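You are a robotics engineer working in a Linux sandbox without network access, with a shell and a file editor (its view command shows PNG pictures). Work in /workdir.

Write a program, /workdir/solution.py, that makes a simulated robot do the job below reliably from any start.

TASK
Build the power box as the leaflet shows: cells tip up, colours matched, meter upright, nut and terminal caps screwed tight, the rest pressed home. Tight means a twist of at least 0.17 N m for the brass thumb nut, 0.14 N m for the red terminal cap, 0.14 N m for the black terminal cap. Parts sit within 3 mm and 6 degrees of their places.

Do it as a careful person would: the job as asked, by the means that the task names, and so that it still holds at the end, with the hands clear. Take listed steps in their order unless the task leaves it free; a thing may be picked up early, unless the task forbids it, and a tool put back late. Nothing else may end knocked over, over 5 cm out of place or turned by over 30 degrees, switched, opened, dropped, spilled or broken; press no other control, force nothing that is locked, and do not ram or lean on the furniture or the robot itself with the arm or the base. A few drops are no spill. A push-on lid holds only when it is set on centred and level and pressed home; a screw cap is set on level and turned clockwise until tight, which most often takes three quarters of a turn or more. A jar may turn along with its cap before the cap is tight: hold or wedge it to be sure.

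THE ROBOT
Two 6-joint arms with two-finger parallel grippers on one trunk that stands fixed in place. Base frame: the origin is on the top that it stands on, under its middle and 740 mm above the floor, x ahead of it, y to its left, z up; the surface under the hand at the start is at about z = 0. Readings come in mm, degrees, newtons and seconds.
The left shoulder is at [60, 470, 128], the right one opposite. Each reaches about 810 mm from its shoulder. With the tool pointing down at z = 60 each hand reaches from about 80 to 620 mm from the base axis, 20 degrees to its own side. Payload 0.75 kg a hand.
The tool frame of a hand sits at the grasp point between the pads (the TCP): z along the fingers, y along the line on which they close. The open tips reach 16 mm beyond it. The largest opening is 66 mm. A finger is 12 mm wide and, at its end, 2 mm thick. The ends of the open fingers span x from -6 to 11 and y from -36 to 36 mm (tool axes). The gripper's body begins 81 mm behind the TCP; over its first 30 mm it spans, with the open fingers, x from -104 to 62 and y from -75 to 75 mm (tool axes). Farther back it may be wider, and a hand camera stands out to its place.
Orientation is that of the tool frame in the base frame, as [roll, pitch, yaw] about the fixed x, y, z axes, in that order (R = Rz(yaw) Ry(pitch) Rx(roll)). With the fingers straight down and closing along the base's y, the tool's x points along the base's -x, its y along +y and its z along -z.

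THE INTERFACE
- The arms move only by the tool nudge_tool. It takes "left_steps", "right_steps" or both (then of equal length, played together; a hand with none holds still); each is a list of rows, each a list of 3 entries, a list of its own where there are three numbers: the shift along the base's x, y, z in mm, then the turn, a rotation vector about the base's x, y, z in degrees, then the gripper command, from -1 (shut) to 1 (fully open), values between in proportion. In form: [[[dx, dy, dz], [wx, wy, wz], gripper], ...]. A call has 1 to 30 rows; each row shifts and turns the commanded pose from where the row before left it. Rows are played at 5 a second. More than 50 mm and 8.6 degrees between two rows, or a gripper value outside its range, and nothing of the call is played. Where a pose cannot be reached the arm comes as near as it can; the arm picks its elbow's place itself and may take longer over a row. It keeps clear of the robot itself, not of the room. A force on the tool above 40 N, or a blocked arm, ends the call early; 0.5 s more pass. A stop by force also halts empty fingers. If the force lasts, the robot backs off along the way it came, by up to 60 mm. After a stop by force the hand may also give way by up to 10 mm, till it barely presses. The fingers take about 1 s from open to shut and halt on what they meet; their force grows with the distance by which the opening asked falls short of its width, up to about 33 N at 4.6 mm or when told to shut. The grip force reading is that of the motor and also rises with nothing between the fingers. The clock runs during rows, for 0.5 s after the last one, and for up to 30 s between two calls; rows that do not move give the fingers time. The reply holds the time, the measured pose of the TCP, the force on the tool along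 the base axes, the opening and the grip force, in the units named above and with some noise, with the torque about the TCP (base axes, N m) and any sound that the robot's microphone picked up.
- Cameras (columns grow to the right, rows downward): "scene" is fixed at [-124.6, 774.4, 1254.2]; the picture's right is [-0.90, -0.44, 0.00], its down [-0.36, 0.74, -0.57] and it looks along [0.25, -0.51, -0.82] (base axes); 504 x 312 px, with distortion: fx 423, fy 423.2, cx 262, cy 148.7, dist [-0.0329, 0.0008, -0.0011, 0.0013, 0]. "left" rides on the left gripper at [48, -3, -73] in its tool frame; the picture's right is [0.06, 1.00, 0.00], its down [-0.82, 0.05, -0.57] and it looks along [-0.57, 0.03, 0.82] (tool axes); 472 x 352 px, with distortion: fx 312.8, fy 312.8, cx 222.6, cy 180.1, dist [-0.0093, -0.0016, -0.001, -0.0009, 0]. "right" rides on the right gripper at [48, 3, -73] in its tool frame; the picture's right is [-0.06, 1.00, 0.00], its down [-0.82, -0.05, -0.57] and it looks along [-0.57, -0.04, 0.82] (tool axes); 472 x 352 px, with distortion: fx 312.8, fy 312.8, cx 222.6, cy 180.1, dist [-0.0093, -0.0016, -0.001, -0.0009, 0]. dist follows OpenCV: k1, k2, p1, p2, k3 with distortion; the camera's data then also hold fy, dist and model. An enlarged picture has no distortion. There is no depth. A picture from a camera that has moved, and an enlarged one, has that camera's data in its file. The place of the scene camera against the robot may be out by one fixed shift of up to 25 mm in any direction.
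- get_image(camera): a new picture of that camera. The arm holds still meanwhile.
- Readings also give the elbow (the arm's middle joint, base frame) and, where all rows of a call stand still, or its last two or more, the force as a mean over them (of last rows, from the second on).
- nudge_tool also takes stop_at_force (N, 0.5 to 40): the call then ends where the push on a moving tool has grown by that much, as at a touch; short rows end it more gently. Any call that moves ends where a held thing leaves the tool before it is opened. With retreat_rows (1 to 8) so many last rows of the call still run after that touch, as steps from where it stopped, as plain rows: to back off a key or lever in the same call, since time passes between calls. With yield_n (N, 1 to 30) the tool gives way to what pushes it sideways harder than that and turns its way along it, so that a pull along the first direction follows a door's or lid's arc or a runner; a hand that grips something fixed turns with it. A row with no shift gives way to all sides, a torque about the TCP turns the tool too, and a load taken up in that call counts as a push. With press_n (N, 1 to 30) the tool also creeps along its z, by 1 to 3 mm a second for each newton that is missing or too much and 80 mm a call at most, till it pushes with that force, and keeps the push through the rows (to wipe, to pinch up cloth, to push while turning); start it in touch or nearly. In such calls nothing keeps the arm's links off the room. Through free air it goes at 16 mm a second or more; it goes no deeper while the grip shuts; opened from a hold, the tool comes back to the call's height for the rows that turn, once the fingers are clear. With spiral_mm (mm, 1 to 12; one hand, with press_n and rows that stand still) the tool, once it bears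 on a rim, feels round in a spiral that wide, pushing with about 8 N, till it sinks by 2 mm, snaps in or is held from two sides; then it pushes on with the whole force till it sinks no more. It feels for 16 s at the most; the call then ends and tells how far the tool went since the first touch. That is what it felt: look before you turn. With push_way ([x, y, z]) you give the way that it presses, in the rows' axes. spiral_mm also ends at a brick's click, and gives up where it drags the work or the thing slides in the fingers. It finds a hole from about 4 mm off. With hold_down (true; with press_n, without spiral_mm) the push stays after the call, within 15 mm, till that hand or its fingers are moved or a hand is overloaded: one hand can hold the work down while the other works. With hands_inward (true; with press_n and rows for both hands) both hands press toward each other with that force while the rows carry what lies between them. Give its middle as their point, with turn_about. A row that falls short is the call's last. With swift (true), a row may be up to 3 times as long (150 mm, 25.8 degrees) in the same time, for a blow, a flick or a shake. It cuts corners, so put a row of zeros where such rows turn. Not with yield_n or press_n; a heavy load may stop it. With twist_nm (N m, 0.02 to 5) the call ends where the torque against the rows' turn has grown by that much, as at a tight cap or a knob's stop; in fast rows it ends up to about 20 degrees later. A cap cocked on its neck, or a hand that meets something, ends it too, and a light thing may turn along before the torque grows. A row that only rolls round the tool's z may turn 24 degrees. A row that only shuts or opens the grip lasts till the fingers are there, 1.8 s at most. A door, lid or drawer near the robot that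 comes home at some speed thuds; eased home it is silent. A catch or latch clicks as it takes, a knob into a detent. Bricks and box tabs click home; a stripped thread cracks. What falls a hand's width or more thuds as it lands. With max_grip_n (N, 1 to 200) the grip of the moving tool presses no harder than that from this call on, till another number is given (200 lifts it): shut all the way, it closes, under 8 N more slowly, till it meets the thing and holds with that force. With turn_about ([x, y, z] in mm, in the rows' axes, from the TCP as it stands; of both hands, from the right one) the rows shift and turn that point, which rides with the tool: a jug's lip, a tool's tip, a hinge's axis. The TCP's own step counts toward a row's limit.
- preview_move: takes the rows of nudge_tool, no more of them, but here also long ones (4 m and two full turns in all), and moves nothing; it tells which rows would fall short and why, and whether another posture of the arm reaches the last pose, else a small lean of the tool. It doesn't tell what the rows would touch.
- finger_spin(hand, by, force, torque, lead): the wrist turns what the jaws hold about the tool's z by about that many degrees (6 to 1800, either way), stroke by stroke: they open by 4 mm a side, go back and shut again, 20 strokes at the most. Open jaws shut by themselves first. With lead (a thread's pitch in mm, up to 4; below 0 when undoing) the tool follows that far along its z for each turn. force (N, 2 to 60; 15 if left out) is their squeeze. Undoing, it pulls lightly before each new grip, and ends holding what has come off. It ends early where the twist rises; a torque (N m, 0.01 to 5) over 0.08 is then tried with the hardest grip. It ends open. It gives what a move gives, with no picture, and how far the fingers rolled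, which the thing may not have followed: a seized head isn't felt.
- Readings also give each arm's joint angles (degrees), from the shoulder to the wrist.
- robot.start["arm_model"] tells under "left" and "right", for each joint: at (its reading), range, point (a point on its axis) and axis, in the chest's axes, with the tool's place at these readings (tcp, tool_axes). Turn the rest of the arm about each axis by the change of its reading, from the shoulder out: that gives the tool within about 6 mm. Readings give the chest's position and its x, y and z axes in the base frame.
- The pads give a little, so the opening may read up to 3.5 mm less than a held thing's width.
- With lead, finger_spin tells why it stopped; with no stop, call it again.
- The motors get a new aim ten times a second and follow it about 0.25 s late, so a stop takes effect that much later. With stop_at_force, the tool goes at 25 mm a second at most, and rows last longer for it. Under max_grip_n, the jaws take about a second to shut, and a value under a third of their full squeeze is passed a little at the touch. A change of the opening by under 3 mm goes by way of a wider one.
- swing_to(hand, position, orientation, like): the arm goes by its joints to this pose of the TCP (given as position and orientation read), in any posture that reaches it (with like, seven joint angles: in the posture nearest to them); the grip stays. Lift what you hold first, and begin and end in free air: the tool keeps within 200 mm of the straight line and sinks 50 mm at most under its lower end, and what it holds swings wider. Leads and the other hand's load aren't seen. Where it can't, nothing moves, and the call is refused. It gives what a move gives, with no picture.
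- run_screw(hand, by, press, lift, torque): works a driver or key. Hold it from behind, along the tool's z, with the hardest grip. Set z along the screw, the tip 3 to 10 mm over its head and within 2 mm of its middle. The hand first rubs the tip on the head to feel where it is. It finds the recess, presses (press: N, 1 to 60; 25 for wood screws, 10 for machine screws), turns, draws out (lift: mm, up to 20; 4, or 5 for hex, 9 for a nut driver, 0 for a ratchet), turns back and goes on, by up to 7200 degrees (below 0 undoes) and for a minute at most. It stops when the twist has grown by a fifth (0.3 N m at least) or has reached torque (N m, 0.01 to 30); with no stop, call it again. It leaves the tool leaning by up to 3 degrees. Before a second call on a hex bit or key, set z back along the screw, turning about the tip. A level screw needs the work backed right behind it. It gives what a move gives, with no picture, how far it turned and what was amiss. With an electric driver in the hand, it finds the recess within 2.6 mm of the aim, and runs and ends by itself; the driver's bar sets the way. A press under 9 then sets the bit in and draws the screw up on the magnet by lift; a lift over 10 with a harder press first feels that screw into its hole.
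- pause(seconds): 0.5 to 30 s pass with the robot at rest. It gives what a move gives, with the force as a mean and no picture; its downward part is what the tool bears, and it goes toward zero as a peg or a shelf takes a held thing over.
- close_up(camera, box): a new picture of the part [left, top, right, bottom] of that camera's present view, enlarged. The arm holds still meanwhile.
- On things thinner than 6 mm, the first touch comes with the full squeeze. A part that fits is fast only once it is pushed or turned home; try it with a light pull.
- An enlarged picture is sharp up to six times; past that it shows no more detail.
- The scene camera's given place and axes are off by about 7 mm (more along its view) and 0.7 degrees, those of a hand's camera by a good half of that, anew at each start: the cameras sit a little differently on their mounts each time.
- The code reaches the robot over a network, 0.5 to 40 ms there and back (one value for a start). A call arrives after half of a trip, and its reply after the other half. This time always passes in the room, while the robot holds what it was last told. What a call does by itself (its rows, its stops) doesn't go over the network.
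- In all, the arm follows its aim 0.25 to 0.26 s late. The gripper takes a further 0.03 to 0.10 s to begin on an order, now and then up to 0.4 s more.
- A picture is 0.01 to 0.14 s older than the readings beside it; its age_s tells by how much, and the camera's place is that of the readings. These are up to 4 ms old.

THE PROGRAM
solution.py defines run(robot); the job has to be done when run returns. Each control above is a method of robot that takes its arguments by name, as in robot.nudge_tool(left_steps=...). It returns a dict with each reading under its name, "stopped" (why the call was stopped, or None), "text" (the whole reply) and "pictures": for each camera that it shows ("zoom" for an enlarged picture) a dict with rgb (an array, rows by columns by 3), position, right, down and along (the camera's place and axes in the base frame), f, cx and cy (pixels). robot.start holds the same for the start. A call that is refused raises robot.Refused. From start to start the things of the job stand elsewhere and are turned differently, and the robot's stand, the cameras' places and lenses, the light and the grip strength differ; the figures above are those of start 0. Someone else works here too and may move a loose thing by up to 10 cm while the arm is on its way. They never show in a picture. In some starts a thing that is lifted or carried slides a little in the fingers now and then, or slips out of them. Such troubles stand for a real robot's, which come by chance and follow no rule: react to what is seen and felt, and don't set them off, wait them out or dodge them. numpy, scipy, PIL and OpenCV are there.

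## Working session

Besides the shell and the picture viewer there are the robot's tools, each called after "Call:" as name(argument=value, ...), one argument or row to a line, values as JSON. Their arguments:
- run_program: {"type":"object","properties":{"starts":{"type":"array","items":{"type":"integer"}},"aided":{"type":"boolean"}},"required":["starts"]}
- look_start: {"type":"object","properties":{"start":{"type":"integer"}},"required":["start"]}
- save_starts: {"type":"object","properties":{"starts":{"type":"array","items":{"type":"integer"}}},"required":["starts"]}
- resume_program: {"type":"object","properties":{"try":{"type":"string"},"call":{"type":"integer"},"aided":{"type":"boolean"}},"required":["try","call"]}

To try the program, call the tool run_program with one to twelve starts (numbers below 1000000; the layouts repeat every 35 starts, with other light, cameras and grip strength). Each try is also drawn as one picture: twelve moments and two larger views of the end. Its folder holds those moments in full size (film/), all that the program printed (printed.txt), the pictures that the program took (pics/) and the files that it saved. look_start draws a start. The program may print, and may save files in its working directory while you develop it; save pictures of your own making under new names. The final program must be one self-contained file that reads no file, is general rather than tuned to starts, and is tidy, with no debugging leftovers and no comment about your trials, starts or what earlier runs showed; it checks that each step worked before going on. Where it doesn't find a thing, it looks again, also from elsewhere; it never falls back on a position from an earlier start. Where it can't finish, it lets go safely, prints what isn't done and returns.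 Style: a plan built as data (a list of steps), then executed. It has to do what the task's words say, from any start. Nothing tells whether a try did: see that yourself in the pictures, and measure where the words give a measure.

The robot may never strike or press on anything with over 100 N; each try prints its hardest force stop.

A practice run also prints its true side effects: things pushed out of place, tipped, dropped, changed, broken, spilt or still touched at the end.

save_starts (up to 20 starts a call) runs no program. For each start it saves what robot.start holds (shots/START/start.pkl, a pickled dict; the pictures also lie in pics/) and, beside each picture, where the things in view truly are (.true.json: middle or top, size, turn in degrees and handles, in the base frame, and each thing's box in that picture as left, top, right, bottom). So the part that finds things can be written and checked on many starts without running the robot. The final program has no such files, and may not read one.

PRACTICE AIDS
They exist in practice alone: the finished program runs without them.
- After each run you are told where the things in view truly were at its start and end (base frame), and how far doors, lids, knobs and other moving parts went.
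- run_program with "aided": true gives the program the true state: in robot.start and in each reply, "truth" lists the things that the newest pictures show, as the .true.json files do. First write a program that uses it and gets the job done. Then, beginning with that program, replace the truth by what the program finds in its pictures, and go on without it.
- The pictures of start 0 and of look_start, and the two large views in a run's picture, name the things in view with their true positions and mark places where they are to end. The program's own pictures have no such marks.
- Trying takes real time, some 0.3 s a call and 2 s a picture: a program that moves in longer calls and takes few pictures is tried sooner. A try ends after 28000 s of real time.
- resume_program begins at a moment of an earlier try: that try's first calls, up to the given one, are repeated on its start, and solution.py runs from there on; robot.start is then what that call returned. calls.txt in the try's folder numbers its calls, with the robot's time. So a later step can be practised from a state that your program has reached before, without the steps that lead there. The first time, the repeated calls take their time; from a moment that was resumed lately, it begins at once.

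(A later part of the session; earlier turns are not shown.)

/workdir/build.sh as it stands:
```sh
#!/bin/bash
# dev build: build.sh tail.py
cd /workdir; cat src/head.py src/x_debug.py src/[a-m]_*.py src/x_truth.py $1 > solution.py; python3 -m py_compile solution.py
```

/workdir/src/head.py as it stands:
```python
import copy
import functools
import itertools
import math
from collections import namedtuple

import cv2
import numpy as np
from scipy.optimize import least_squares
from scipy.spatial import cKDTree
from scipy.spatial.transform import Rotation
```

```bash
cd /workdir && cat src/f_calib.py src/g_kinds.py src/h_bench.py src/i_route.py
```

```text
# ---------------------------------------------------------------- calibration of the arms from their own pictures

ERROR_SIZES = np.array([1.2, 0.8, 1.0, 4.0, 2.0, 4.0, 0.7, 0.6, 0.8, 0.15, 0.15, 0.15, 4.0, 4.0, 4.0, 0.5, 0.5, 0.5])


def whitener(information, floor):
    """The matrix that turns a miss of a pose into standard deviations, with at least the floor's uncertainty."""
    covariance = np.linalg.inv(information + 1e-6 * np.eye(6)) + np.linalg.inv(floor)
    return np.linalg.cholesky(np.linalg.inv(covariance)).T


def calibrate_mount(arm, views):
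    """Finds where the camera sits from where it sees the fingers."""
    views = [view.placed(arm.given_mount, masked=False) for view in views]
    starts = [np.eye(4)] + [slid(view, Jaws, np.eye(4), 11)[0] for view in views[:3]]
    best = max((fit(views, Jaws, np.eye(4), spread(5, 0.5), reaches=(16, 10, 5, 3), start=T) for T in starts),
               key=lambda found: found.score)
    arm.errors[12:] = change_between(np.eye(4), inv(best.T), Jaws.middle)
    arm.mount_seen = arm.errors[12:].copy(), whitener(best.information, spread(0.1, 0.15))
    LOG("mount", arm.hand, best.score, arm.errors[12:])  #DBG
    return best.score > 0.35


def calibrate_joints(arms, sightings, base):
    """Adjusts the arms' errors till all sightings agree on one base that stands level; returns its pose."""
    def misses(x):
        errors = dict(zip(arms, x[:36].reshape(2, 18)))
        T = pose(rz(x[38]), (x[36], x[37], 0))
        rows = [errors[arm] / ERROR_SIZES for arm in arms] + [(x[36:] - first[36:]) / 100]
        rows += [arm.mount_seen[1] @ (errors[arm][12:] - arm.mount_seen[0]) for arm in arms]
        for arm, q, seen, white in sightings:
            camera = arm.tool_at(q, errors[arm]) @ arm.mount(errors[arm])
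            miss = white @ change_between(seen, inv(camera) @ T, BASE.middle)
            rows.append(miss / (1 + miss @ miss / 25) ** 0.25)
        return np.concatenate(rows)

    first = np.concatenate([*(arm.errors for arm in arms), base[:2, 3], [heading(base[:, 0])]])
    result = least_squares(misses, first, max_nfev=12, xtol=1e-4)
    for arm, errors in zip(arms, result.x[:36].reshape(2, 18)):
        arm.errors = errors
    DBG["calib"] = norm(result.fun[51:].reshape(-1, 6))  #DBG
    return pose(rz(result.x[38]), (*result.x[36:38], 0))


def sight_base(arm, view, base, rough):
    """The base's pose in the camera's frame with its certainty, or None."""
    arm.adopt(view)
    starts = [slid(view, BASE, about(rz(turn), base[:3, 3]) @ base, 60 if rough else 8)
              for turn in ((-10, -5, 0, 5, 10) if rough else (0,))]
    start = max(starts, key=lambda found: found[1])[0]
    found = fit([view], BASE, start, spread(20, 4), reaches=(14, 10, 7, 5, 3) if rough else (7, 4, 3))
    LOG("sight", arm.hand, view.number, found.score, found.count)  #DBG
    if found.score < 0.42 or found.count < 150:
        return None
    frame = np.kron(np.eye(2), view.camera[:3, :3])
    return arm, view.q, inv(view.camera) @ found.T, whitener(frame.T @ found.information @ frame, spread(0.5, 0.1))


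# ---------------------------------------------------------------- how the parts can be held and laid down

Grip = namedtuple("Grip", "axis width point cost")
Grasps = namedtuple("Grasps", "poses widths costs")

UPRIGHT, OVERTURNED, ON_FACE, ON_BACK, ON_LEFT, ON_RIGHT = np.eye(3), ry(180), ry(90), ry(-90), rx(90), rx(-90)


class Kind:
    """A sort of part. It looks the same after a turn by period; stands are the ways it may be laid down."""

    def __init__(self, name, shape, period=360, grips=(), stands=(UPRIGHT,), falls=()):
        self.name, self.shape, self.period, self.grips, self.stands = name, shape, period, grips, stands
        self.round = shape.prisms[0].round
        self.rests = [UPRIGHT, *falls]

    def resting(self, R, x, y, floor=0.0):
        """The pose with the part's middle over a place and its lowest point on the floor."""
        middle = R @ self.shape.middle
        return pose(R, (x - middle[0], y - middle[1], floor - (self.shape.corners @ R[2]).min()))

    def grasps(self):
        """Tool poses in the part's frame, in families whose members differ by the part's symmetry."""
        poses, widths, costs = [], [], []
        for grip in self.grips:
            first = -EZ if abs(grip.axis[2]) < 0.5 else EX
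            turns = range(0, self.period, 15) if self.round else (0,)
            sides = (1,) if self.round or (self.period < 360 and abs(grip.axis[2]) < 0.5) else (1, -1)
            for turn, side, lean, (bite, extra) in itertools.product(turns, sides, (-4, 4, *range(0, 360, 9)),
                                                                     ((5, 0), (2, 3), (-0.5, 7))):
                y, z = grip.axis * side, rot(grip.axis * lean) @ first
                poses.append(pose(rz(turn)) @ pose(np.column_stack([np.cross(y, z), y, z]), grip.point - z * (TIP - bite)))
                widths.append(grip.width)
                costs.append(grip.cost + extra)
        spins = np.array([pose(rz(a)) for a in range(0, 360, self.period)])
        return Grasps(spins @ np.array(poses)[:, None], np.array(widths), np.array(costs))


def across(axis, width, *heights, cost=0.0):
    """Grips on the part's axis at some heights, the best first."""
    return [Grip(axis, width, EZ * z, cost + rank) for rank, z in enumerate(heights)]


ROUND = 15
TUMBLES = (ON_FACE, OVERTURNED)
KINDS = {kind.name: kind for kind in (
    Kind("base", BASE),
    Kind("hood", HOOD, 360, across(EX, 12, 127)),
    Kind("cell", CELL, ROUND, across(EY, 18, 51, 56, 60), falls=TUMBLES),
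    Kind("plate", PLATE, 180, across(EY, 60, 6.5), falls=(OVERTURNED,)),
    Kind("nut", NUT, ROUND, across(EY, 25, 10.5), falls=TUMBLES),
    *[Kind(f"{name} fuse", fuse_shape(colour), 180, across(EX, 9, 23, 27) + across(EY, 29, 23, 27, cost=1),
           falls=(*TUMBLES, ON_LEFT)) for name, (_, colour) in FUSE_PLACES.items()],
    Kind("relay", RELAY, 90, across(EY, 25, 24, 29), falls=TUMBLES),
    Kind("charger", CHARGER, 180,
         [Grip(EX, 16, np.array([0, y, 42]), abs(y) / 10) for y in (0, -14, 14)]
         + [Grip(EZ, 55, np.array([0, y, 27.5]), abs(y) / 10) for y in (0, -14, 14)],
         stands=(ON_FACE, ON_LEFT), falls=(*TUMBLES, ON_LEFT)),
    Kind("knob", KNOB, ROUND, across(EY, 22, 10.5), falls=TUMBLES),
    Kind("outlet", gauge_shape(BLUE), 180, across(EY, 36, 22), falls=TUMBLES),
    Kind("meter", gauge_shape(WHITE), 360, across(EY, 36, 22), falls=TUMBLES),
    Kind("red cap", cap_shape(RED), ROUND, across(EY, 24.5, 10), falls=TUMBLES),
    Kind("black cap", cap_shape(BLACK), ROUND, across(EY, 24.5, 10), falls=TUMBLES))}


class Thing:
    """One part. Once it is built in, its pose is relative to what carries it."""

    def __init__(self, kind, T):
        self.kind, self.shape, self.own, self.carrier = kind, kind.shape, T, None

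    @property
    def T(self):
        return self.own if self.carrier is None else self.carrier.T @ self.own

    @T.setter
    def T(self, T):
        if self.carrier is None:
            self.own = T
        else:
            self.carrier.T = T @ inv(self.own)

    @property
    def middle(self):
        return apply(self.T, self.shape.middle)


# ---------------------------------------------------------------- what stands on the table, and moving among it

ROBOT_BODY = np.concatenate([
    Shape(disc(0, 0, 104, 0, 30), disc(0, 0, 80, 30, 70), disc(-10, 0, 60, 70, 250), disc(-40, 0, 70, 250, 500)).cloud[::3],
    *[Shape(disc(x, y, 200, 0, 20), disc(x, y, 130, 20, 150)).cloud[::2] for x, y, _ in SHOULDER.values()]])
PARKED = np.array([0.0, -8.0, 85.0, 0.0, 95.0, 0.0])


class Bench:
    def __init__(self, arms):
        self.arms, self.things = arms, []
        self.clutter = np.zeros((0, 3))
        self.low, self.high = np.array([-120.0, -570.0]), np.array([700.0, 700.0])

    def named(self, name):
        return [thing for thing in self.things if thing.kind.name == name]

    def standing(self, *without):
        return [t for t in self.things if t not in without and all(t is not arm.held for arm in self.arms)]

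    def bodies(self, *without):
        return [(thing.shape, thing.T) for thing in self.standing(*without)]

    def cloud(self, *without):
        clouds = [apply(T, shape.cloud) for shape, T in self.bodies(*without)]
        return np.concatenate([ROBOT_BODY, self.clutter, *clouds]).astype(np.float32)

    def indoors(self, points):
        """How far points keep from the walls."""
        return np.minimum(points[..., :2] - self.low, self.high - points[..., :2]).min(-1)

    def room(self, cloud, tool, opening, load=None):
        """The least distance, up to 30 mm, between the gripper with its load (shape, hold) and the cloud."""
        lowest = lowest_point(tool, load)
        near = cloud[(cloud[:, 2] > lowest - 30) & (np.abs(cloud[:, 0] - tool[0, 3]) < 240)
                     & (np.abs(cloud[:, 1] - tool[1, 3]) < 240)]
        local = apply(inv(tool), near)
        room = gripper_distance(local, opening).min(initial=30.0)
        if load:
            local = apply(inv(load[1]), local)
            room = load[0].distance(local[norm(local - load[0].middle) < load[0].radius + 30]).min(initial=room)
        return room

    def arm_room(self, cloud, arm, q):
        elbow, wrist, _ = links(arm.hand, q)
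        tool, high = arm.tool_at(q), cloud[cloud[:, 2] > wrist[2] - 75]
        along = np.clip((high - wrist) @ unit(elbow - wrist), 0, FOREARM)
        forearm = norm(high - wrist - np.outer(along, unit(elbow - wrist))).min(initial=99.0) - 45
        walls = min(self.indoors(apply(tool, BODY_CORNERS)).min(), self.indoors(elbow) - 25)
        floor = lowest_point(tool, arm.load) + 5
        return min(self.room(cloud, tool, max(arm.opening, arm.grip), arm.load), forearm, walls, floor)

    def travel(self, arm, goal, rest=0, first=()):
        """Takes the arm to a joint position, over whatever stands in the way."""
        for other in self.arms:
            if other is not arm and not other.parked and goal is not PARKED:
                self.travel(other, PARKED)
        cloud, start = self.cloud(), first[-1] if len(first) else arm.q
        ends = [(arm.tool_at(q), self.arm_room(cloud, arm, q)) for q in (arm.q, goal)]
        choices = []
        for level in (0, 70, 100, 130, 160, 190, 230, 290):
            stations = [*first, *raised(arm, start, level), *raised(arm, goal, level)[::-1], goal]
            aims = np.vstack([arm.q, arm.timetable(stations), goal])
            slack = np.inf
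            for q in np.vstack([(aims[:-2] + aims[1:-1] + aims[2:]) / 3, (aims[:-2] + aims[1:-1]) / 2]):
                tool = arm.tool_at(q)
                need = min(18, *(room - 4 + 0.3 * norm(tool[:2, 3] - T[:2, 3]) for T, room in ends))
                slack = min(slack, self.arm_room(cloud, arm, q) - need)
                if slack < -14:
                    break
            choices.append((slack, stations))
            if slack >= 0:
                break
        slack, stations = max(choices, key=lambda choice: choice[0])
        LOG("  travel", arm.hand, goal, "level", level, "slack", slack)  #DBG
        if slack < -14:
            raise Failed(f"no free way for the {arm.hand} arm")
        arm.parked = False
        arm.follow(stations, rest=rest)
        arm.parked = goal is PARKED

    def hover(self, arm, tool, least, *without):
        """The lowest pose, at least so far over a tool pose, that is well clear of everything."""
        cloud, way = self.cloud(*without), unit(EZ - tool[2, 1] * tool[:3, 1])
        poses = [shift(*(way * height)) @ tool for height in np.arange(least, least + 130, 10)]
        poses = poses[:1] + [T for T in poses[1:] if leeway(arm.joints_for(T)) > -4]
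        return max(poses, key=lambda T: min(self.room(cloud, T, max(arm.opening * bool(arm.held), arm.grip), arm.load), 10))


def lowest_point(tool, load=None):
    points = [TIP_CORNERS, BODY_CORNERS] + ([apply(load[1], load[0].corners)] if load else [])
    return (np.concatenate(points) @ tool[2, :3]).min() + tool[2, 3]


def raised(arm, q, level):
    """Joint positions that lift the tool from q till its lowest point is at a level, leaning it if need be."""
    tool, stations = arm.tool_at(q), []
    height = level - lowest_point(tool, arm.load)
    outward = np.cross(unit((tool[:3, 3] - SHOULDER[arm.hand]) * [1, 1, 0]), EZ)
    leans = np.array([about(rot(outward * lean), tool[:3, 3]) @ tool for lean in range(0, 60, 3)])
    for up in np.linspace(0, height, int(height / 45) + 2)[1:] if height > 3 else ():
        options = arm.joints_for(shift(z=up) @ leans)
        stations += list(options[(leeway(options) > -4) & (np.abs(options - q).max(1) < 90)][:1])
    return stations


# ---------------------------------------------------------------- choosing hands, grasps and places to change grip

Leg = namedtuple("Leg", "arm pick width target release last")

LEG_COST = 25.0


class Stop:
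    """A pose of a part, with the cost of each grasp of it for each arm."""

    def __init__(self, bench, thing, T, lean_cost, opening):
        self.bench, self.thing, self.T, self.opening = bench, thing, T, opening
        self.grasps, self.checked = thing.kind.grasps, set()
        up = self.grasps.poses[..., :3, :].swapaxes(-1, -2) @ T[2, :3]
        height = up[..., 3] + T[2, 3]
        tips, body = (height + (up[..., :3] @ corners.T).min(-1) for corners in (TIP_CORNERS, BODY_CORNERS))
        tips -= np.abs(up[..., 1]) * (self.grasps.widths[:, None] + opening) / 2
        some = (np.abs(up[..., 1]) < 0.55) & (up[..., 2] < -0.42) & (tips > 0.3) & (body > 8)
        tools = T @ self.grasps.poses[some]
        lean = np.degrees(np.arccos(np.clip(-tools[:, 2, 2], -1, 1)))
        walls = bench.indoors(tools[:, None, :3, 3] + BODY_CORNERS @ tools[:, :3, :3].swapaxes(1, 2)).min(1)
        self.costs = np.full((2, *some.shape), np.inf, np.float32)
        for costs, arm in zip(self.costs, bench.arms):
            q = arm.joints_for(tools)
            left = np.minimum(leeway(q), leeway(arm.joints_for(shift(z=45) @ tools)) + 2)
            cost = (lean_cost(lean) + 30 * tools[:, 2, 1] ** 2 + np.maximum(10 - left, 0) ** 2 / 25
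                    + np.maximum(35 - q[:, 4], 0) / 5 + np.abs(q[:, 5]) / 60)
            costs[some] = np.where((left > 0) & (walls > 10), cost, np.inf)
        self.best = self.costs.min(-1)

    def check(self, family, cloud):
        """Adds the cost of tight room to a family of grasps; tells whether that was still to do."""
        if family in self.checked:
            return False
        self.checked.add(family)
        opening = min(self.grasps.widths[family] + self.opening, WIDEST)
        for spin in np.flatnonzero(np.isfinite(self.costs[:, family]).any(0)):
            room = self.bench.room(cloud, self.T @ self.grasps.poses[family, spin], opening)
            self.costs[:, family, spin] += 30 / (1 + room) if room > 0 else 30 - 25 * room if room > -3 else np.inf
        self.best[:, family] = self.costs[:, family].min(-1)
        return True

    def grasp(self, hand, family):
        return self.grasps.poses[family, self.costs[hand, family].argmin()]


def free_places(bench, thing):
    """Some well spread places on the table with room around them."""
    grid = np.stack(np.meshgrid(np.arange(100, 480, 15.0), np.arange(-400, 401, 15.0)), -1).reshape(-1, 2)
    room = cKDTree(bench.cloud(thing)[:, :2]).query(grid)[0] - norm(thing.shape.high[:2])
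    wishes = [thing.middle[:2], (190, 0), *[(x, y * side) for side in (1, -1)
                                            for x, y in ((150, 90), (300, 130), (170, 220), (360, 330))]]
    best = {np.argmax(np.minimum(room, 65) - norm(grid - wish) / 4 - 1000 * (room < 15)) for wish in wishes}
    return [(grid[i], room[i]) for i in best if room[i] >= 15]


def next_leg(bench, thing, goal, square, shunned=()):
    """The first carry of the cheapest way to a goal pose; square asks for the tool to end along the part's axis."""
    kind, cloud = thing.kind, bench.cloud(thing)

    def plain(lean):
        return lean ** 2 / 300

    def fine(lean):
        return np.where(lean < 6, 10 * np.maximum(lean - 1.5, 0), np.inf) if square else lean ** 2 / 100

    def search(stops, most):
        stops = [start, end, *stops]
        while True:
            table = np.array([stop.best for stop in stops]).reshape(len(stops), -1)
            carry = LEG_COST + np.tile(kind.grasps.costs, 2) + np.repeat([3.0 * arm.parked for arm in bench.arms],
                                                                        len(kind.grasps.costs))
            cost, routes = np.where(np.arange(len(stops)) == 0, 0.0, np.inf), [[] for _ in stops]
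            for _ in range(most):
                lifted = cost[:, None] + table
                laid = lifted.min(0) + carry + table
                sources, ways = lifted.argmin(0), laid.argmin(1)
                routes = [routes[sources[way]] + [(sources[way], way, to)] if laid[to, way] < cost[to] else routes[to]
                          for to, way in enumerate(ways)]
                cost = np.minimum(cost, laid.min(1))
            route = [(stops[a], *divmod(way, len(kind.grasps.costs)), stops[b]) for a, way, b in routes[1]]
            if not any([stop.check(family, cloud) for a, _, family, b in route for stop in (a, b)]):
                return cost[1], route

    start, end = Stop(bench, thing, thing.T, plain, 10), Stop(bench, thing, goal, fine, 3)
    for arm, tool in shunned:
        alike = np.einsum("...ij,ij", (thing.T @ kind.grasps.poses)[..., :3, :3], tool[:3, :3]) > 2.8
        start.costs[bench.arms.index(arm)] += 12 * alike
        start.best = start.costs.min(-1)
    cost, route = search([], 1)
    if cost > 2 * LEG_COST + 25:
        stops = []
        for (place, room), R in itertools.product(free_places(bench, thing), kind.stands):
            for yaw in range(0, kind.period if R is UPRIGHT else 360, 30):
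                stops.append(Stop(bench, thing, kind.resting(rz(yaw) @ R, *place), lambda lean: plain(lean) + 60 / room, 12))
        cost, route = search(stops, 4)
    LOG("route", kind.name, "%.0f" % cost, [(HANDS[h], PS(a.T @ a.grasp(h, f)), PS(b.T @ b.grasp(h, f))) for a, h, f, b in route])  #DBG
    DBG["route"] = cost, route  #DBG
    if not route:
        raise Failed(f"no hand can take the {kind.name} to its place")
    _, hand, family, target = route[0]
    return Leg(bench.arms[hand], start.grasp(hand, family), kind.grasps.widths[family], target.T,
               target.grasp(hand, family), target is end)
```

```bash
cd /workdir && cat src/k_skills.py src/m_plan.py src/x_debug.py src/x_truth.py; cat /tmp/e.py; cat dev.py fake.py plot.py
```

```text
# ---------------------------------------------------------------- skills

class Builder:
    def __init__(self, robot):
        self.robot = robot
        self.arms = [Arm(robot, hand) for hand in HANDS]
        self.bench = Bench(self.arms)

    def locate(self, arm, thing, reach):
        view = arm.look(thing.middle, 2 * thing.shape.radius + 2 * reach)
        others = self.bench.bodies(thing)
        start = slid(view, thing.shape, thing.T, reach, others)[0]
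        found = fit([view], thing.shape, thing.T, spread((15, 15, 2), (0.6, 0.6, 10)), others, start=start, reaches=(12, 7, 4))
        LOG("  locate", thing.kind.name, "view", view.number, found.score, PS(found.T), "was", PS(thing.T))  #DBG
        if found.score < 0.2:
            raise Failed(f"the {thing.kind.name} is not where it was")
        thing.T = found.T

    def pick(self, thing, leg):
        arm, bench = leg.arm, self.bench
        arm.grip = min(leg.width + 12, WIDEST)
        bench.travel(arm, arm.joints_for(bench.hover(arm, thing.T @ leg.pick, 40)), rest=1)
        self.locate(arm, thing, 14)
        goal = thing.T @ leg.pick
        arm.follow(arm.line(shift(z=arm.tool[2, 3] - goal[2, 3] - 8) @ goal))
        arm.follow(arm.line(shift(z=1) @ goal), pace=0.3)
        arm.settle(goal, 0.9, 1.5, 1.2, (0, 0, 10))
        self.locate(arm, thing, 2)
        arm.open(0)
        LOG("  gripped", arm.opening, "of", leg.width)  #DBG
        if not -4.5 < arm.opening - leg.width < 2:
            arm.open(leg.width + 12)
            raise Failed(f"missed the {thing.kind.name}")
        arm.held, arm.hold = thing, inv(arm.tool) @ thing.T

    def gauge(self, arm):
        thing = arm.held
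        view = arm.look(apply(arm.tool @ arm.hold, thing.shape.middle), 2 * thing.shape.radius + 6)
        guess = arm.tool @ arm.hold
        found = fit([view], thing.shape, guess, spread((2, 1, 2), (1, 3, 2), arm.tool), self.bench.bodies(), reaches=(14, 8, 4))
        hold = inv(arm.tool) @ found.T
        LOG("  gauge view", view.number, found.score, found.count, change_between(arm.hold, hold, np.zeros(3)), PS(hold))  #DBG
        DBG.setdefault("fits", []).append((view.number, thing.kind.name, found.T))  #DBG
        arm.hold = hold

    def sight(self, arm, carrier, point):
        view = arm.look()
        others = self.bench.bodies(carrier) + ([(arm.held.shape, arm.tool @ arm.hold)] if arm.held else [])
        found = fit([view], carrier.shape, carrier.T, spread((3, 3, 1), (0.3, 0.3, 1.5)), others, reaches=(10, 5, 3))
        LOG("  sight view", view.number, found.score, found.count, change_between(carrier.T, found.T, point), PS(found.T))  #DBG
        DBG.setdefault("fits", []).append((view.number, carrier.kind.name, found.T))  #DBG
        if found.score > 0.3:
            carrier.T = found.T

    def put(self, thing, leg):
        arm, bench = leg.arm, self.bench
        bench.travel(arm, arm.joints_for(bench.hover(arm, leg.target @ inv(arm.hold), 25)), 1, arm.line(shift(z=25) @ arm.tool))
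        self.gauge(arm)
        goal, point = leg.target @ inv(arm.hold), apply(arm.hold, thing.shape.middle)
        arm.follow(arm.line(shift(z=5) @ goal), pace=0.3)
        arm.settle(goal, 5, 2, 0.6, point, sinking=True)
        self.sink(arm, arm.tool[2, 3] - goal[2, 3] + 2)
        thing.T = arm.tool @ arm.hold
        LOG("  put", PS(thing.T), PS(leg.target))  #DBG
        arm.open(min(leg.width + 12, WIDEST))
        arm.held = None
        arm.follow(arm.line(shift(z=40) @ arm.tool), pace=0.4)

    def sink(self, arm, distance):
        rate = arm.miss(arm.q, arm.tool, np.zeros(3))[1][2, 1]
        way = np.eye(6)[1] * (LAG[1] * np.sign(distance) - distance / rate)
        count = int(abs(distance) / 5) + 2
        return arm.send([arm.q + way * (i + 1) / count for i in range(count)])

    def seat(self, thing, step, leg):
        arm, bench = leg.arm, self.bench
        carrier, place = bench.named(step.onto)[0], np.array(step.place)

        def tool(height):
            return carrier.T @ shift(*(place + EZ * height)) @ inv(arm.hold)

        def where():
            return inv(carrier.T @ shift(*place)) @ arm.tool @ arm.hold

        bench.travel(arm, arm.joints_for(bench.hover(arm, tool(step.depth), 25)), 1, arm.line(shift(z=25) @ arm.tool))
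        self.gauge(arm)
        self.sight(arm, carrier, place)
        arm.follow(arm.line(tool(where()[2, 3] - 4)))
        arm.follow(arm.line(tool(step.depth + 4)), pace=0.3)
        for attempt in range(4):
            self.gauge(arm)
            self.sight(arm, carrier, place)
            arm.settle(tool(step.depth), 0.45, 1, 1.2, arm.hold[:3, 3], sinking=True, tries=8)
            LOG("  over", PS(where()))
            self.sink(arm, where()[2, 3] - step.depth + 6)
            LOG("  SUNK", attempt, step.depth - where()[2, 3], PS(where()))
            if step.depth - where()[2, 3] > 2.5 or step.twist:
                break
            if attempt == 3:
                arm.send(rest=10, press_n=10, spiral_mm=4, push_way=[0, 0, -1])
                LOG("  spiralled", PS(where()))
                arm.aim = arm.q.copy()
                break
            self.sink(arm, -4)
        TRUTH(arm, thing, carrier, place)
        if step.twist:
            self.sink(arm, 6)
            LOG("  SUNK more", PS(where()))
            for _ in range(3):
                arm.call("finger_spin", hand=arm.hand, by=900, force=25, torque=step.twist * 1.5, lead=1.0)
                LOG("  spun", PS(where()))
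                TRUTH(arm, thing, carrier, place)
                if arm.reply["stopped"]:
                    break
            arm.aim = arm.q.copy()
        else:
            for extra in (0, 5, 10, 15, 20, 25):
                aims = [q + LAG * [0, 1, 0, 0, 0, 0] for q in (arm.joints_for(tool(h)) for h in (np.linspace(where()[2, 3], 0, 4)[1:] if not extra else [-extra]))]
                if not arm.send(aims):
                    break
                LOG("  pushed", extra, PS(where()))
                if arm.force[2] > 27:
                    break
            arm.send([arm.q])
        arm.open(leg.width + 4)
        arm.held = None
        thing.own, thing.carrier = shift(*place), carrier
        arm.follow(arm.line(shift(z=45) @ arm.tool), pace=0.3)
        self.sight(arm, carrier, place)
        TRUTH(arm, thing, carrier, place)

    def fetch(self, step):
        bench = self.bench
        goal = bench.named(step.onto)[0].T @ shift(*step.place)
        thing = min((t for t in bench.named(step.part) if t.carrier is None), key=lambda t: norm(t.middle - goal[:3, 3]))
        for _ in range(4):
            leg = next_leg(bench, thing, goal, bool(step.twist))
            self.pick(thing, leg)
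            leg.arm.hold = leg.arm.hold @ leg.pick @ inv(leg.release)
            if leg.last:
                return self.seat(thing, step, leg)
            self.put(thing, leg)


# ---------------------------------------------------------------- the plan

Step = namedtuple("Step", "part onto place depth twist")

PLAN = [
    *[Step("cell", "base", (x, y, 20), 17.5, None) for x, y in CELL_PLACES],
    Step("plate", "base", (-51, 0, 85), 21, None),
    Step("nut", "base", (-51, 0, 93), 13, 0.17),
    *[Step(f"{name} fuse", "base", (x, -27, 20), 12, None) for name, (x, _) in FUSE_PLACES.items()],
    *[Step("relay", "base", (x, 26, 21), 11, None) for x in (11, 44)],
    Step("charger", "base", (80, 0, 20), 12, None),
    Step("hood", "base", (0, 0, 12), 8, None),
    Step("knob", "hood", (36, 0, 104), 12, None),
    Step("outlet", "hood", (74, -28, 89), 15, None),
    Step("meter", "hood", (74, 28, 89), 15, None),
    Step("red cap", "hood", (-70, -30, 107), 12, 0.14),
    Step("black cap", "hood", (-70, 30, 107), 12, 0.14),
]


import time,pickle,re
np.set_printoptions(suppress=True,precision=2,linewidth=200)
DBG=dict(calls=0,t=0,views=0,quiet=False)
def LOG(*a):
    if DBG['quiet']: return
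    with open('log.txt','a') as f: print('%4d %6.1f'%(DBG['calls'],DBG['t']),*[round(float(x),2) if isinstance(x,float) else x for x in a],file=f)
def TRACE(arm,control,arguments):
    DBG['calls']+=1;DBG['t']=arm.reply['t']
    extra=[l for l in arm.reply['text'].split('\n') if l.strip() and not re.match(r'(t|left_[a-z_ ]+|right_[a-z_ ]+|chest \w+):',l)]
    a={k:(len(v) if k.endswith('steps') else v) for k,v in arguments.items()}
    LOG('      >',control[:6],a,arm.tool[:3,3],'F',arm.force,'M',arm.reply[arm.hand+'_torque'],'w',arm.opening,arm.reply[arm.hand+'_grasp_force'],'STOP '+arm.reply['stopped'] if arm.reply['stopped'] else '',' / '.join(extra)[:400])
def KEEP(arm,view):
    DBG['calls']+=1;view.number=DBG['views'];DBG['views']+=1
    with open('views.pkl','ab') as f:
        pickle.dump(dict(png=cv2.imencode('.png',view.rgb)[1],f=view.f,cx=view.centre[0]+PIXEL_ORIGIN,cy=view.centre[1]+PIXEL_ORIGIN,right=view.read[:3,0],down=view.read[:3,1],along=view.read[:3,2],position=view.read[:3,3],q=view.q,opening=view.opening,hand=arm.hand,errors=arm.errors.copy(),given=arm.given_mount,call=DBG['calls'],tag=DBG.get('tag')),f)
def PS(T):
    return '[%.1f %.1f %.1f | %.1f %.1f %.1f]'%(*T[:3,3],*Rotation.from_matrix(T[:3,:3]).as_euler('xyz',degrees=True))
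import warnings;warnings.filterwarnings('ignore','Gimbal')
NAMES={'power box base':'base','power box hood':'hood','battery cell':'cell','contact plate':'plate','brass thumb nut':'nut','finned charger':'charger','switch knob':'knob','charging outlet':'outlet','volt meter':'meter','red terminal cap':'red cap','black terminal cap':'black cap'}
def thing_from_truth(t):
    k=KINDS.get(NAMES.get(t['name'],t['name']))
    if k is None: return None
    R=rz(t['yaw'])@ry(t['tilt']);return Thing(k,pose(R,np.array(t['centre'])-R@k.shape.middle-[0,0,.5*(k.shape.high[2]%2>.5)]))
def dev_leaflet():
    return np.array([(495+z*.4,y,z) for y in range(-230,260,14) for z in range(0,260,14)],float)
class Spy:
    """keeps the newest truth"""
    def __init__(s,robot): s.robot=robot;s.start=robot.start;s.Refused=robot.Refused;DBG['truth']=robot.start.get('truth',[]);DBG['all']={}
    def __getattr__(s,n):
        def f(**k):
            r=getattr(s.robot,n)(**k)
            if r.get('truth'):
                DBG['truth']=r['truth']
                for t in r['truth']: DBG['all'][t['name'],tuple(t['centre'])]=t
            return r
        return f
def TRUTH(arm,thing,carrier,place):
    arm.look();T=[(thing_from_truth(t),t) for t in DBG['truth']]
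    c=[x for x in T if x[0] and x[0].kind is carrier.kind];m=[x for x in T if x[0] and x[0].kind is thing.kind]
    if c and m:
        d=[(apply(inv(c[0][0].T),x[0].middle)-place-thing.shape.middle,x[1]) for x in m];d=min(d,key=lambda x:norm(x[0]))
        LOG('  TRUTH',thing.kind.name,d[0],'yaw',d[1]['yaw'],'tilt',d[1]['tilt'],d[1]['foot_top_z'],'carrier',c[0][1]['centre'],c[0][1]['yaw'],{k:v for k,v in d[1].items() if k not in('name','centre','size','yaw','tilt','foot_top_z','box','handles')})
    else: LOG('  TRUTH none')
def dev_start(robot):
    robot=Spy(robot);B=Builder(robot);A=B.arms
    base=thing_from_truth([t for t in robot.start['truth'] if t['name']=='power box base'][0]).T
    c=base[:3,3]+[0,0,20];V=[];F={a:[] for a in A}
    for a in A: a.follow([PARKED]);a.parked=True;F[a].append(a.look())
    for a in A[::-1]:
        C=[];az0=heading(c-SHOULDER[a.hand])
        for d,az,sl,ro in itertools.product((330,420,520),range(-75,76,25),(10,25,40,55),range(-90,91,45)):
            q=a.gaze(c,d,az0+az,sl,ro)
            if leeway(q)<3 or q[1]<-15 or abs(q[5])>110: continue
            T=a.tool_at(q);P=apply(T,np.r_[BODY_CORNERS,[[0,0,16]]])
            if T[2,2]>-.5 or (P[:,2]<np.where(P[:,0]>430,290,190)).any() or np.hypot(P[:,0],P[:,1]).min()<130: continue
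            C.append(q)
        C=np.array(C);W=np.array([2,2,1,1,1,.6]);S=[a.q]
        for i in range(5): S.append(C[np.argmax(np.min([norm((C-q)*W) for q in S],0))])
        for k,q in enumerate(sorted(S[1:],key=lambda q:q[5])):
            a.grip=30 if k==1 else 66
            a.follow([q],rest=1);F[a].append(a.look())
            if k==1: a.open(66)
            V.append((a,a.look(c+[0,0,10],240)))
        a.follow([a.gaze(np.array([220,250.*a.side,0]),480,-50*a.side,25)]);a.look()
        if a.side<0: a.follow([PARKED])
        else: a.parked=False
        calibrate_mount(a,F[a])
    for rough in(True,False):
        base=calibrate_joints(A,[x for x in (sight_base(a,v,base,rough) for a,v in V) if x],base)
    LOG('calib',DBG['calib'],A[0].errors,A[1].errors)
    for t in robot.start['truth']: DBG['all'][t['name'],tuple(t['centre'])]=t
    T=[x for x in map(thing_from_truth,DBG['all'].values()) if x]
    B.bench.things=[t for i,t in enumerate(T) if not any(u.kind is t.kind and norm(u.middle-t.middle)<8 for u in T[:i])]
    fix=shift(*(base[:3,3]-B.bench.named('base')[0].T[:3,3]))
    for t in B.bench.things: t.T=fix@t.T
    B.bench.named('base')[0].T=base;B.bench.clutter=dev_leaflet()
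    LOG([t.kind.name for t in B.bench.things],{(t['name'],tuple(t['size'])) for t in DBG['all'].values()})
    return B
def run(robot):
    B=dev_start(robot)
    for i in (0,1,9,11):
        LOG('=====',PLAN[i]);DBG['tag']=PLAN[i].part
        try: B.fetch(PLAN[i])
        except Failed as e:
            LOG('FAILED',e)
            if any(a.held for a in B.arms): break
    pickle.dump(DBG.get('fits'),open('fits.pkl','wb'))
import pickle,time,json,glob,os,sys
from PIL import Image
from plot import panel,grid
for f in ['head','x_debug']+sorted(os.path.basename(p)[:-3] for p in glob.glob('/workdir/src/[a-m]_*.py')):
    exec(compile(open(f'/workdir/src/{f}.py').read(),f'src/{f}.py','exec'))
DBG['quiet']=True
def load_views(run,tags=None):
    out=[];f=open(f'/workdir/runs/{run}/views.pkl','rb');n=-1
    while True:
        try: d=pickle.load(f)
        except EOFError: return out
        n+=1
        if tags and not (d['tag'] in tags if not callable(tags) else tags(d,n)): continue
        d['rgb']=cv2.imdecode(d['png'],1);v=View(d);v.number=n
        for k in('q','opening','hand','errors','given','call','tag'): setattr(v,k,d[k])
        v.arm=arm_of(v);v.arm.adopt(v);out.append(v)
def arm_of(v):
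    a=Arm.__new__(Arm);a.hand=v.hand;a.errors=v.errors.copy();a.given_mount=v.given;a.q=v.q;a.opening=v.opening;a.side=1 if v.hand=='left' else -1;a.held=a.hold=None;a.grip=66;return a
def truth(n):
    seen={}
    for c in ['scene','left','right']:
        for t in json.load(open(f'/workdir/shots/{n%35}/pics/000_{c}.true.json'))['things']: seen[(t['name'],tuple(t['centre']))]=t
    return list(seen.values())
def sheet(ims,cols,out='/tmp/a.png',w=None):
    h=max(i.shape[0] for i in ims);ww=max(i.shape[1] for i in ims)
    M=np.zeros((h*((len(ims)+cols-1)//cols),ww*cols,3),np.uint8)
    for k,i in enumerate(ims): M[h*(k//cols):h*(k//cols)+i.shape[0],ww*(k%cols):ww*(k%cols)+i.shape[1]]=i
    if w: M=cv2.resize(M,None,fx=w/M.shape[1],fy=w/M.shape[1],interpolation=cv2.INTER_AREA)
    Image.fromarray(M).save(out)
def draw(view,shape,T,img=None,k=1,others=(),text=None,gamma=.7):
    if img is None: img=cv2.resize((255*(view.rgb/255.)**gamma).astype(np.uint8),None,fx=k,fy=k)
    if text: cv2.putText(img,text,(3,14),0,.5,(255,255,0),1,cv2.LINE_AA)
    if shape is None: return img
    o=outline_of(view,shape,T,others,pitch=5)
    if len(o.points)==0: return img
    for p,s in zip((o.pixels(T)[0]+.5)*k-.5,o.signed):
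        cv2.circle(img,(int(p[0]*16),int(p[1]*16)),10,(0,255,255) if s else (255,0,255),-1,cv2.LINE_AA,4)
    return img
S11=[0,1,2,3,4,7,10,14,20,27,29,30]
def bundle(build,par,free,obs,iters=8,reach=(8,6,4,4,3,3,3,3),sig=3.,priors=None):
    """obs: list of [views,T]"""
    par=dict(par);p0=dict(par);T0=[o[1].copy() for o in obs]
    for it in range(iters):
        rc=reach[min(it,len(reach)-1)]
        sh=build(**par);n=len(free);N=n+6*len(obs)
        shs=[build(**{**par,k:par[k]+1e-4}) for k in free]
        H=np.zeros((N,N));g=np.zeros(N);sc=[]
        for i,ob in enumerate(obs):
            vs,T=ob
            for v in vs:
                o=outline_of(v,sh,T,pitch=5)
                if len(o.points)<5: continue
                eye=apply(inv(T),v.camera[:3,3]);sp=1.5 ** round(math.log(max(5/v.scale(apply(T,sh.middle)),0.7),1.5))
                allp=sh.edges(eye,sp)[1]
                from scipy.spatial import cKDTree
                idx=cKDTree(allp).query(o.points)[1]
                at,nrm,place,worth=o.seek(T,rc);w=max(.8,rc*.35)
                share=worth*np.exp(-.5*(place/w)**2);share*=(o.weight/(share.sum(1)+.25))[:,None]/w**2
                J=np.zeros((len(at),N))
                J[:,n+6*i:n+6*i+6]=edge_slopes(v,apply(T,o.points),nrm,apply(T,sh.middle))
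                for j,s2 in enumerate(shs):
                    e=s2.edges(eye,sp)[1]
                    if len(e)==len(allp): J[:,j]=np.sum((v.project(apply(T,e[idx]))-at)*nrm,1)/1e-4
                J[np.abs(J)>500]=0
                H+=J.T@(J*share.sum(1)[:,None]);g+=J.T@np.sum(share*place,1)
                sc.append(o.weight@np.max(worth*np.exp(-.5*(place/1.3)**2),1)/o.weight.sum())
            P=spread(30,10) if priors is None else priors
            s_=slice(n+6*i,n+6*i+6);H[s_,s_]+=P;g[s_]+=P@change_between(T,T0[i],sh.middle)
        for j,k in enumerate(free): H[j,j]+=1/sig**2;g[j]+=(p0[k]-par[k])/sig**2
        d=np.linalg.solve(H,g)
        for j,k in enumerate(free): par[k]+=d[j]
        for i,ob in enumerate(obs): ob[1]=moved(ob[1],sh.middle,d[n+6*i:n+6*i+6])
    sd=np.sqrt(np.diag(np.linalg.inv(H)))
    print('score %.2f'%np.mean(sc),' '.join(f'{k}={par[k]:.1f}' for j,k in enumerate(free)))
    return par
def defaults(f):
    import inspect
    return {k:v.default for k,v in inspect.signature(f).parameters.items()}
# kinematic stand-in for the robot: checks that a program runs and that its rows are legal
import pickle,numpy as np,sys
class Fake:
    class Refused(Exception): pass
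    def __init__(s,G,n=1):
        import json
        s.G=G;s.start=pickle.load(open(f'/workdir/shots/{n}/start.pkl','rb'));s.start['truth']=json.load(open(f'/workdir/shots/{n}/pics/000_scene.true.json'))['things']
        s.r=dict(s.start);s.T={h:G['pose'](G['Rotation'].from_euler('xyz',s.r[h+'_orientation'],degrees=True).as_matrix(),s.r[h+'_position']) for h in G['HANDS']}
        s.M={h:G['inv'](s.T[h])@G['View'](s.start['pictures'][h]).read for h in s.T}
    def nudge_tool(s,**kw):
        G=s.G;s.r=dict(s.r)
        for h in s.T:
            for d,w,g in kw.get(h+'_steps',[]):
                assert G['norm'](d)<=50 and G['norm'](w)<=8.6
                s.T[h]=G['pose'](G['rot'](w)@s.T[h][:3,:3],s.T[h][:3,3]+d);s.r['t']+=.2;s.r[h+'_opening']=33*(g+1)
            s.r[h+'_position']=list(s.T[h][:3,3]);s.r[h+'_orientation']=list(G['Rotation'].from_matrix(s.T[h][:3,:3]).as_euler('xyz',degrees=True))
            s.r[h+'_joint angles']=list(np.insert(G['ik'](h,s.T[h])*G['SENSE'][h],2,0))
        s.r['t']+=.5;s.r['text']='';return s.r
    def close_up(s,camera,box):
        C=s.T[camera]@s.M[camera];p=dict(s.start['pictures'][camera]);p.update(right=C[:3,0],down=C[:3,1],along=C[:3,2],position=C[:3,3])
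        return dict(pictures=dict(zoom=p))
if __name__=='__main__':
    import os;G={};exec(open('solution.py').read(),G);os.makedirs('/tmp/fake',exist_ok=True);os.chdir('/tmp/fake');os.system('rm -f /tmp/fake/*')
    G['run'](Fake(G,int(sys.argv[1])))
import numpy as np,cv2
from PIL import Image
COL=[(0,0,0),(220,0,0),(0,140,0),(0,0,220),(200,120,0),(160,0,160),(0,150,150)]
def panel(series,title='',w=400,h=200,dots=True):
    im=np.full((h,w,3),255,np.uint8)
    series=[(np.arange(len(s)),np.asarray(s)) if not isinstance(s,tuple) else (np.asarray(s[0]),np.asarray(s[1])) for s in series]
    X=np.concatenate([s[0] for s in series]);Y=np.concatenate([s[1] for s in series])
    x0,x1,y0,y1=X.min(),X.max()+1e-9,Y.min(),Y.max()+1e-9
    P=lambda x,y:np.c_[35+(x-x0)/(x1-x0)*(w-42),h-14-(y-y0)/(y1-y0)*(h-28)].astype(int)
    if y0<0<y1: a=P(np.array([x0,x1]),np.zeros(2));cv2.line(im,tuple(map(int,a[0])),tuple(map(int,a[1])),(200,200,200))
    for i,(x,y) in enumerate(series):
        p=P(x,y);cv2.polylines(im,[p.astype(np.int32)],False,COL[i%7],1,cv2.LINE_AA)
        if dots:
            for q in p: cv2.circle(im,(int(q[0]),int(q[1])),1,COL[i%7],-1)
    t=lambda s,x,y:cv2.putText(im,s,(x,y),0,.33,(0,0,0),1,cv2.LINE_AA)
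    t(title,60,10);t('%.3g'%y1,0,16);t('%.3g'%y0,0,h-14);t('%.3g'%x0,30,h-2);t('%.3g'%x1,w-35,h-2)
    return im
def grid(ps,cols,out='/tmp/a.png'):
    while len(ps)%cols: ps=ps+[np.full_like(ps[0],255)]
    Image.fromarray(np.vstack([np.hstack(ps[i:i+cols]) for i in range(0,len(ps),cols)])).save(out)
```

View /workdir/start0/pics/000_scene.png

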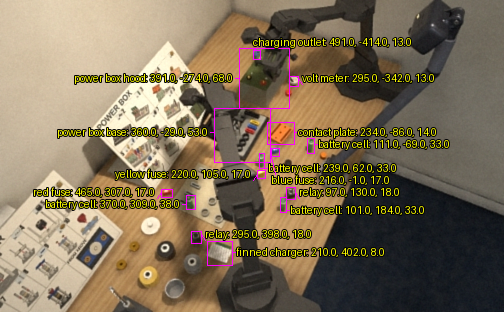

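```bash
cd /workdir && sed -i 's/a.gaze(np.array(\[220,250.\*a.side,0\]),480,-50\*a.side,25)/a.gaze(np.array([210,190.*a.side,0]),470,180,0)/' src/x_truth.py && ./build.sh /tmp/e.py && grep -n "470,180,0" solution.py
```

```text
1362:        a.follow([a.gaze(np.array([210,190.*a.side,0]),470,180,0)]);a.look()
```

Call:
run_program(
  starts=[1,9],
  aided=true,
)

```text
start 1: the program ran to its end; ended at 225 s after 229 calls; force stops 0; side effects: none; picture: runs/013_start1/film.png
truly, at the start (base frame, mm): power box base middle [352.0, 8.0, 53.0], turned -94.0 degrees; battery cell middle [474.0, 313.0, 33.0], turned -118.0 degrees; battery cell middle [137.0, 320.0, 33.0], turned 171.0 degrees; battery cell middle [591.0, 337.0, 33.0], turned -126.0 degrees; battery cell middle [247.0, 49.0, 33.0], turned -28.0 degrees; battery cell middle [451.0, -1.0, 33.0], turned -97.0 degrees; battery cell middle [153.0, 104.0, 33.0], turned -67.0 degrees; contact plate middle [212.0, -157.0, 14.0], turned -85.0 degrees; brass thumb nut middle [241.0, -70.0, 8.0], turned 137.0 degrees; red fuse middle [342.0, 391.0, 5.0], turned -109.0 degrees; blue fuse middle [199.0, 195.0, 17.0], turned -51.0 degrees; relay middle [456.0, -116.0, 18.0], turned -165.0 degrees; relay middle [198.0, 93.0, 18.0], turned -33.0 degrees; finned charger middle [159.0, -28.0, 8.0], turned -32.0 degrees; power box hood middle [511.0, -340.0, 68.0], turned -96.0 degrees; volt meter middle [100.0, -266.0, 13.0], turned 14.0 degrees
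truly, at the end (base frame, mm): power box base middle [352.0, 7.0, 53.0], turned -94.0 degrees; battery cell middle [474.0, 313.0, 33.0], turned -118.0 degrees; battery cell middle [137.0, 320.0, 33.0], turned 171.0 degrees; battery cell middle [591.0, 337.0, 33.0], turned -126.0 degrees; battery cell middle [329.0, 59.0, 53.0], turned 24.0 degrees; battery cell middle [383.0, 56.0, 53.0], turned 170.0 degrees; battery cell middle [153.0, 104.0, 33.0], turned -67.0 degrees; contact plate middle [212.0, -157.0, 14.0], turned -85.0 degrees; brass thumb nut middle [241.0, -70.0, 8.0], turned 137.0 degrees; blue fuse middle [324.0, -18.0, 38.0], turned -93.0 degrees; relay middle [378.0, -4.0, 42.0], turned -94.0 degrees; relay middle [198.0, 93.0, 18.0], turned -33.0 degrees; finned charger middle [159.0, -28.0, 8.0], turned -32.0 degrees; power box hood middle [511.0, -340.0, 68.0], turned -96.0 degrees; volt meter middle [100.0, -266.0, 13.0], turned 14.0 degrees; charging outlet middle [42.0, -144.0, 13.0], turned -17.0 degrees

start 9: the program ran to its end; ended at 243 s after 255 calls; force stops 0; side effects: none; picture: runs/013_start9/film.png
truly, at the start (base frame, mm): power box base middle [345.0, 40.0, 53.0], turned -90.0 degrees; battery cell middle [495.0, 324.0, 33.0], turned -92.0 degrees; battery cell middle [253.0, 19.0, 33.0], turned -49.0 degrees; battery cell middle [155.0, 365.0, 33.0], turned -123.0 degrees; battery cell middle [246.0, 143.0, 33.0], turned -39.0 degrees; battery cell middle [197.0, -50.0, 33.0], turned -151.0 degrees; contact plate middle [282.0, -147.0, 14.0], turned -101.0 degrees; brass thumb nut middle [296.0, -265.0, 8.0], turned 13.0 degrees; red fuse middle [275.0, 412.0, 17.0], turned -179.0 degrees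; blue fuse middle [484.0, 227.0, 17.0], turned -47.0 degrees; yellow fuse middle [209.0, 415.0, 17.0], turned 154.0 degrees; relay middle [442.0, 155.0, 18.0], turned -178.0 degrees; relay middle [355.0, 246.0, 23.0], turned 75.0 degrees; finned charger middle [471.0, 83.0, 8.0], turned 140.0 degrees; power box hood middle [405.0, -190.0, 68.0], turned -99.0 degrees; volt meter middle [340.0, -355.0, 13.0], turned -148.0 degrees
truly, at the end (base frame, mm): power box base middle [345.0, 40.0, 53.0], turned -90.0 degrees; battery cell middle [495.0, 324.0, 33.0], turned -92.0 degrees; battery cell middle [177.0, 46.0, 33.0], turned -39.0 degrees; battery cell middle [318.0, 90.0, 53.0], turned 8.0 degrees; battery cell middle [155.0, 365.0, 33.0], turned -123.0 degrees; battery cell middle [372.0, 90.0, 53.0], turned 12.0 degrees; battery cell middle [197.0, -50.0, 33.0], turned -151.0 degrees; contact plate middle [282.0, -147.0, 14.0], turned -101.0 degrees; brass thumb nut middle [296.0, -265.0, 8.0], turned 13.0 degrees; red fuse middle [275.0, 412.0, 17.0], turned -179.0 degrees; blue fuse middle [319.0, 13.0, 38.0], turned 90.0 degrees; yellow fuse middle [209.0, 415.0, 17.0], turned 154.0 degrees; relay middle [371.0, 29.0, 40.0], turned -179.0 degrees; relay middle [355.0, 246.0, 23.0], turned 75.0 degrees; finned charger middle [471.0, 83.0, 8.0], turned 140.0 degrees; power box hood middle [405.0, -190.0, 68.0], turned -99.0 degrees
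```

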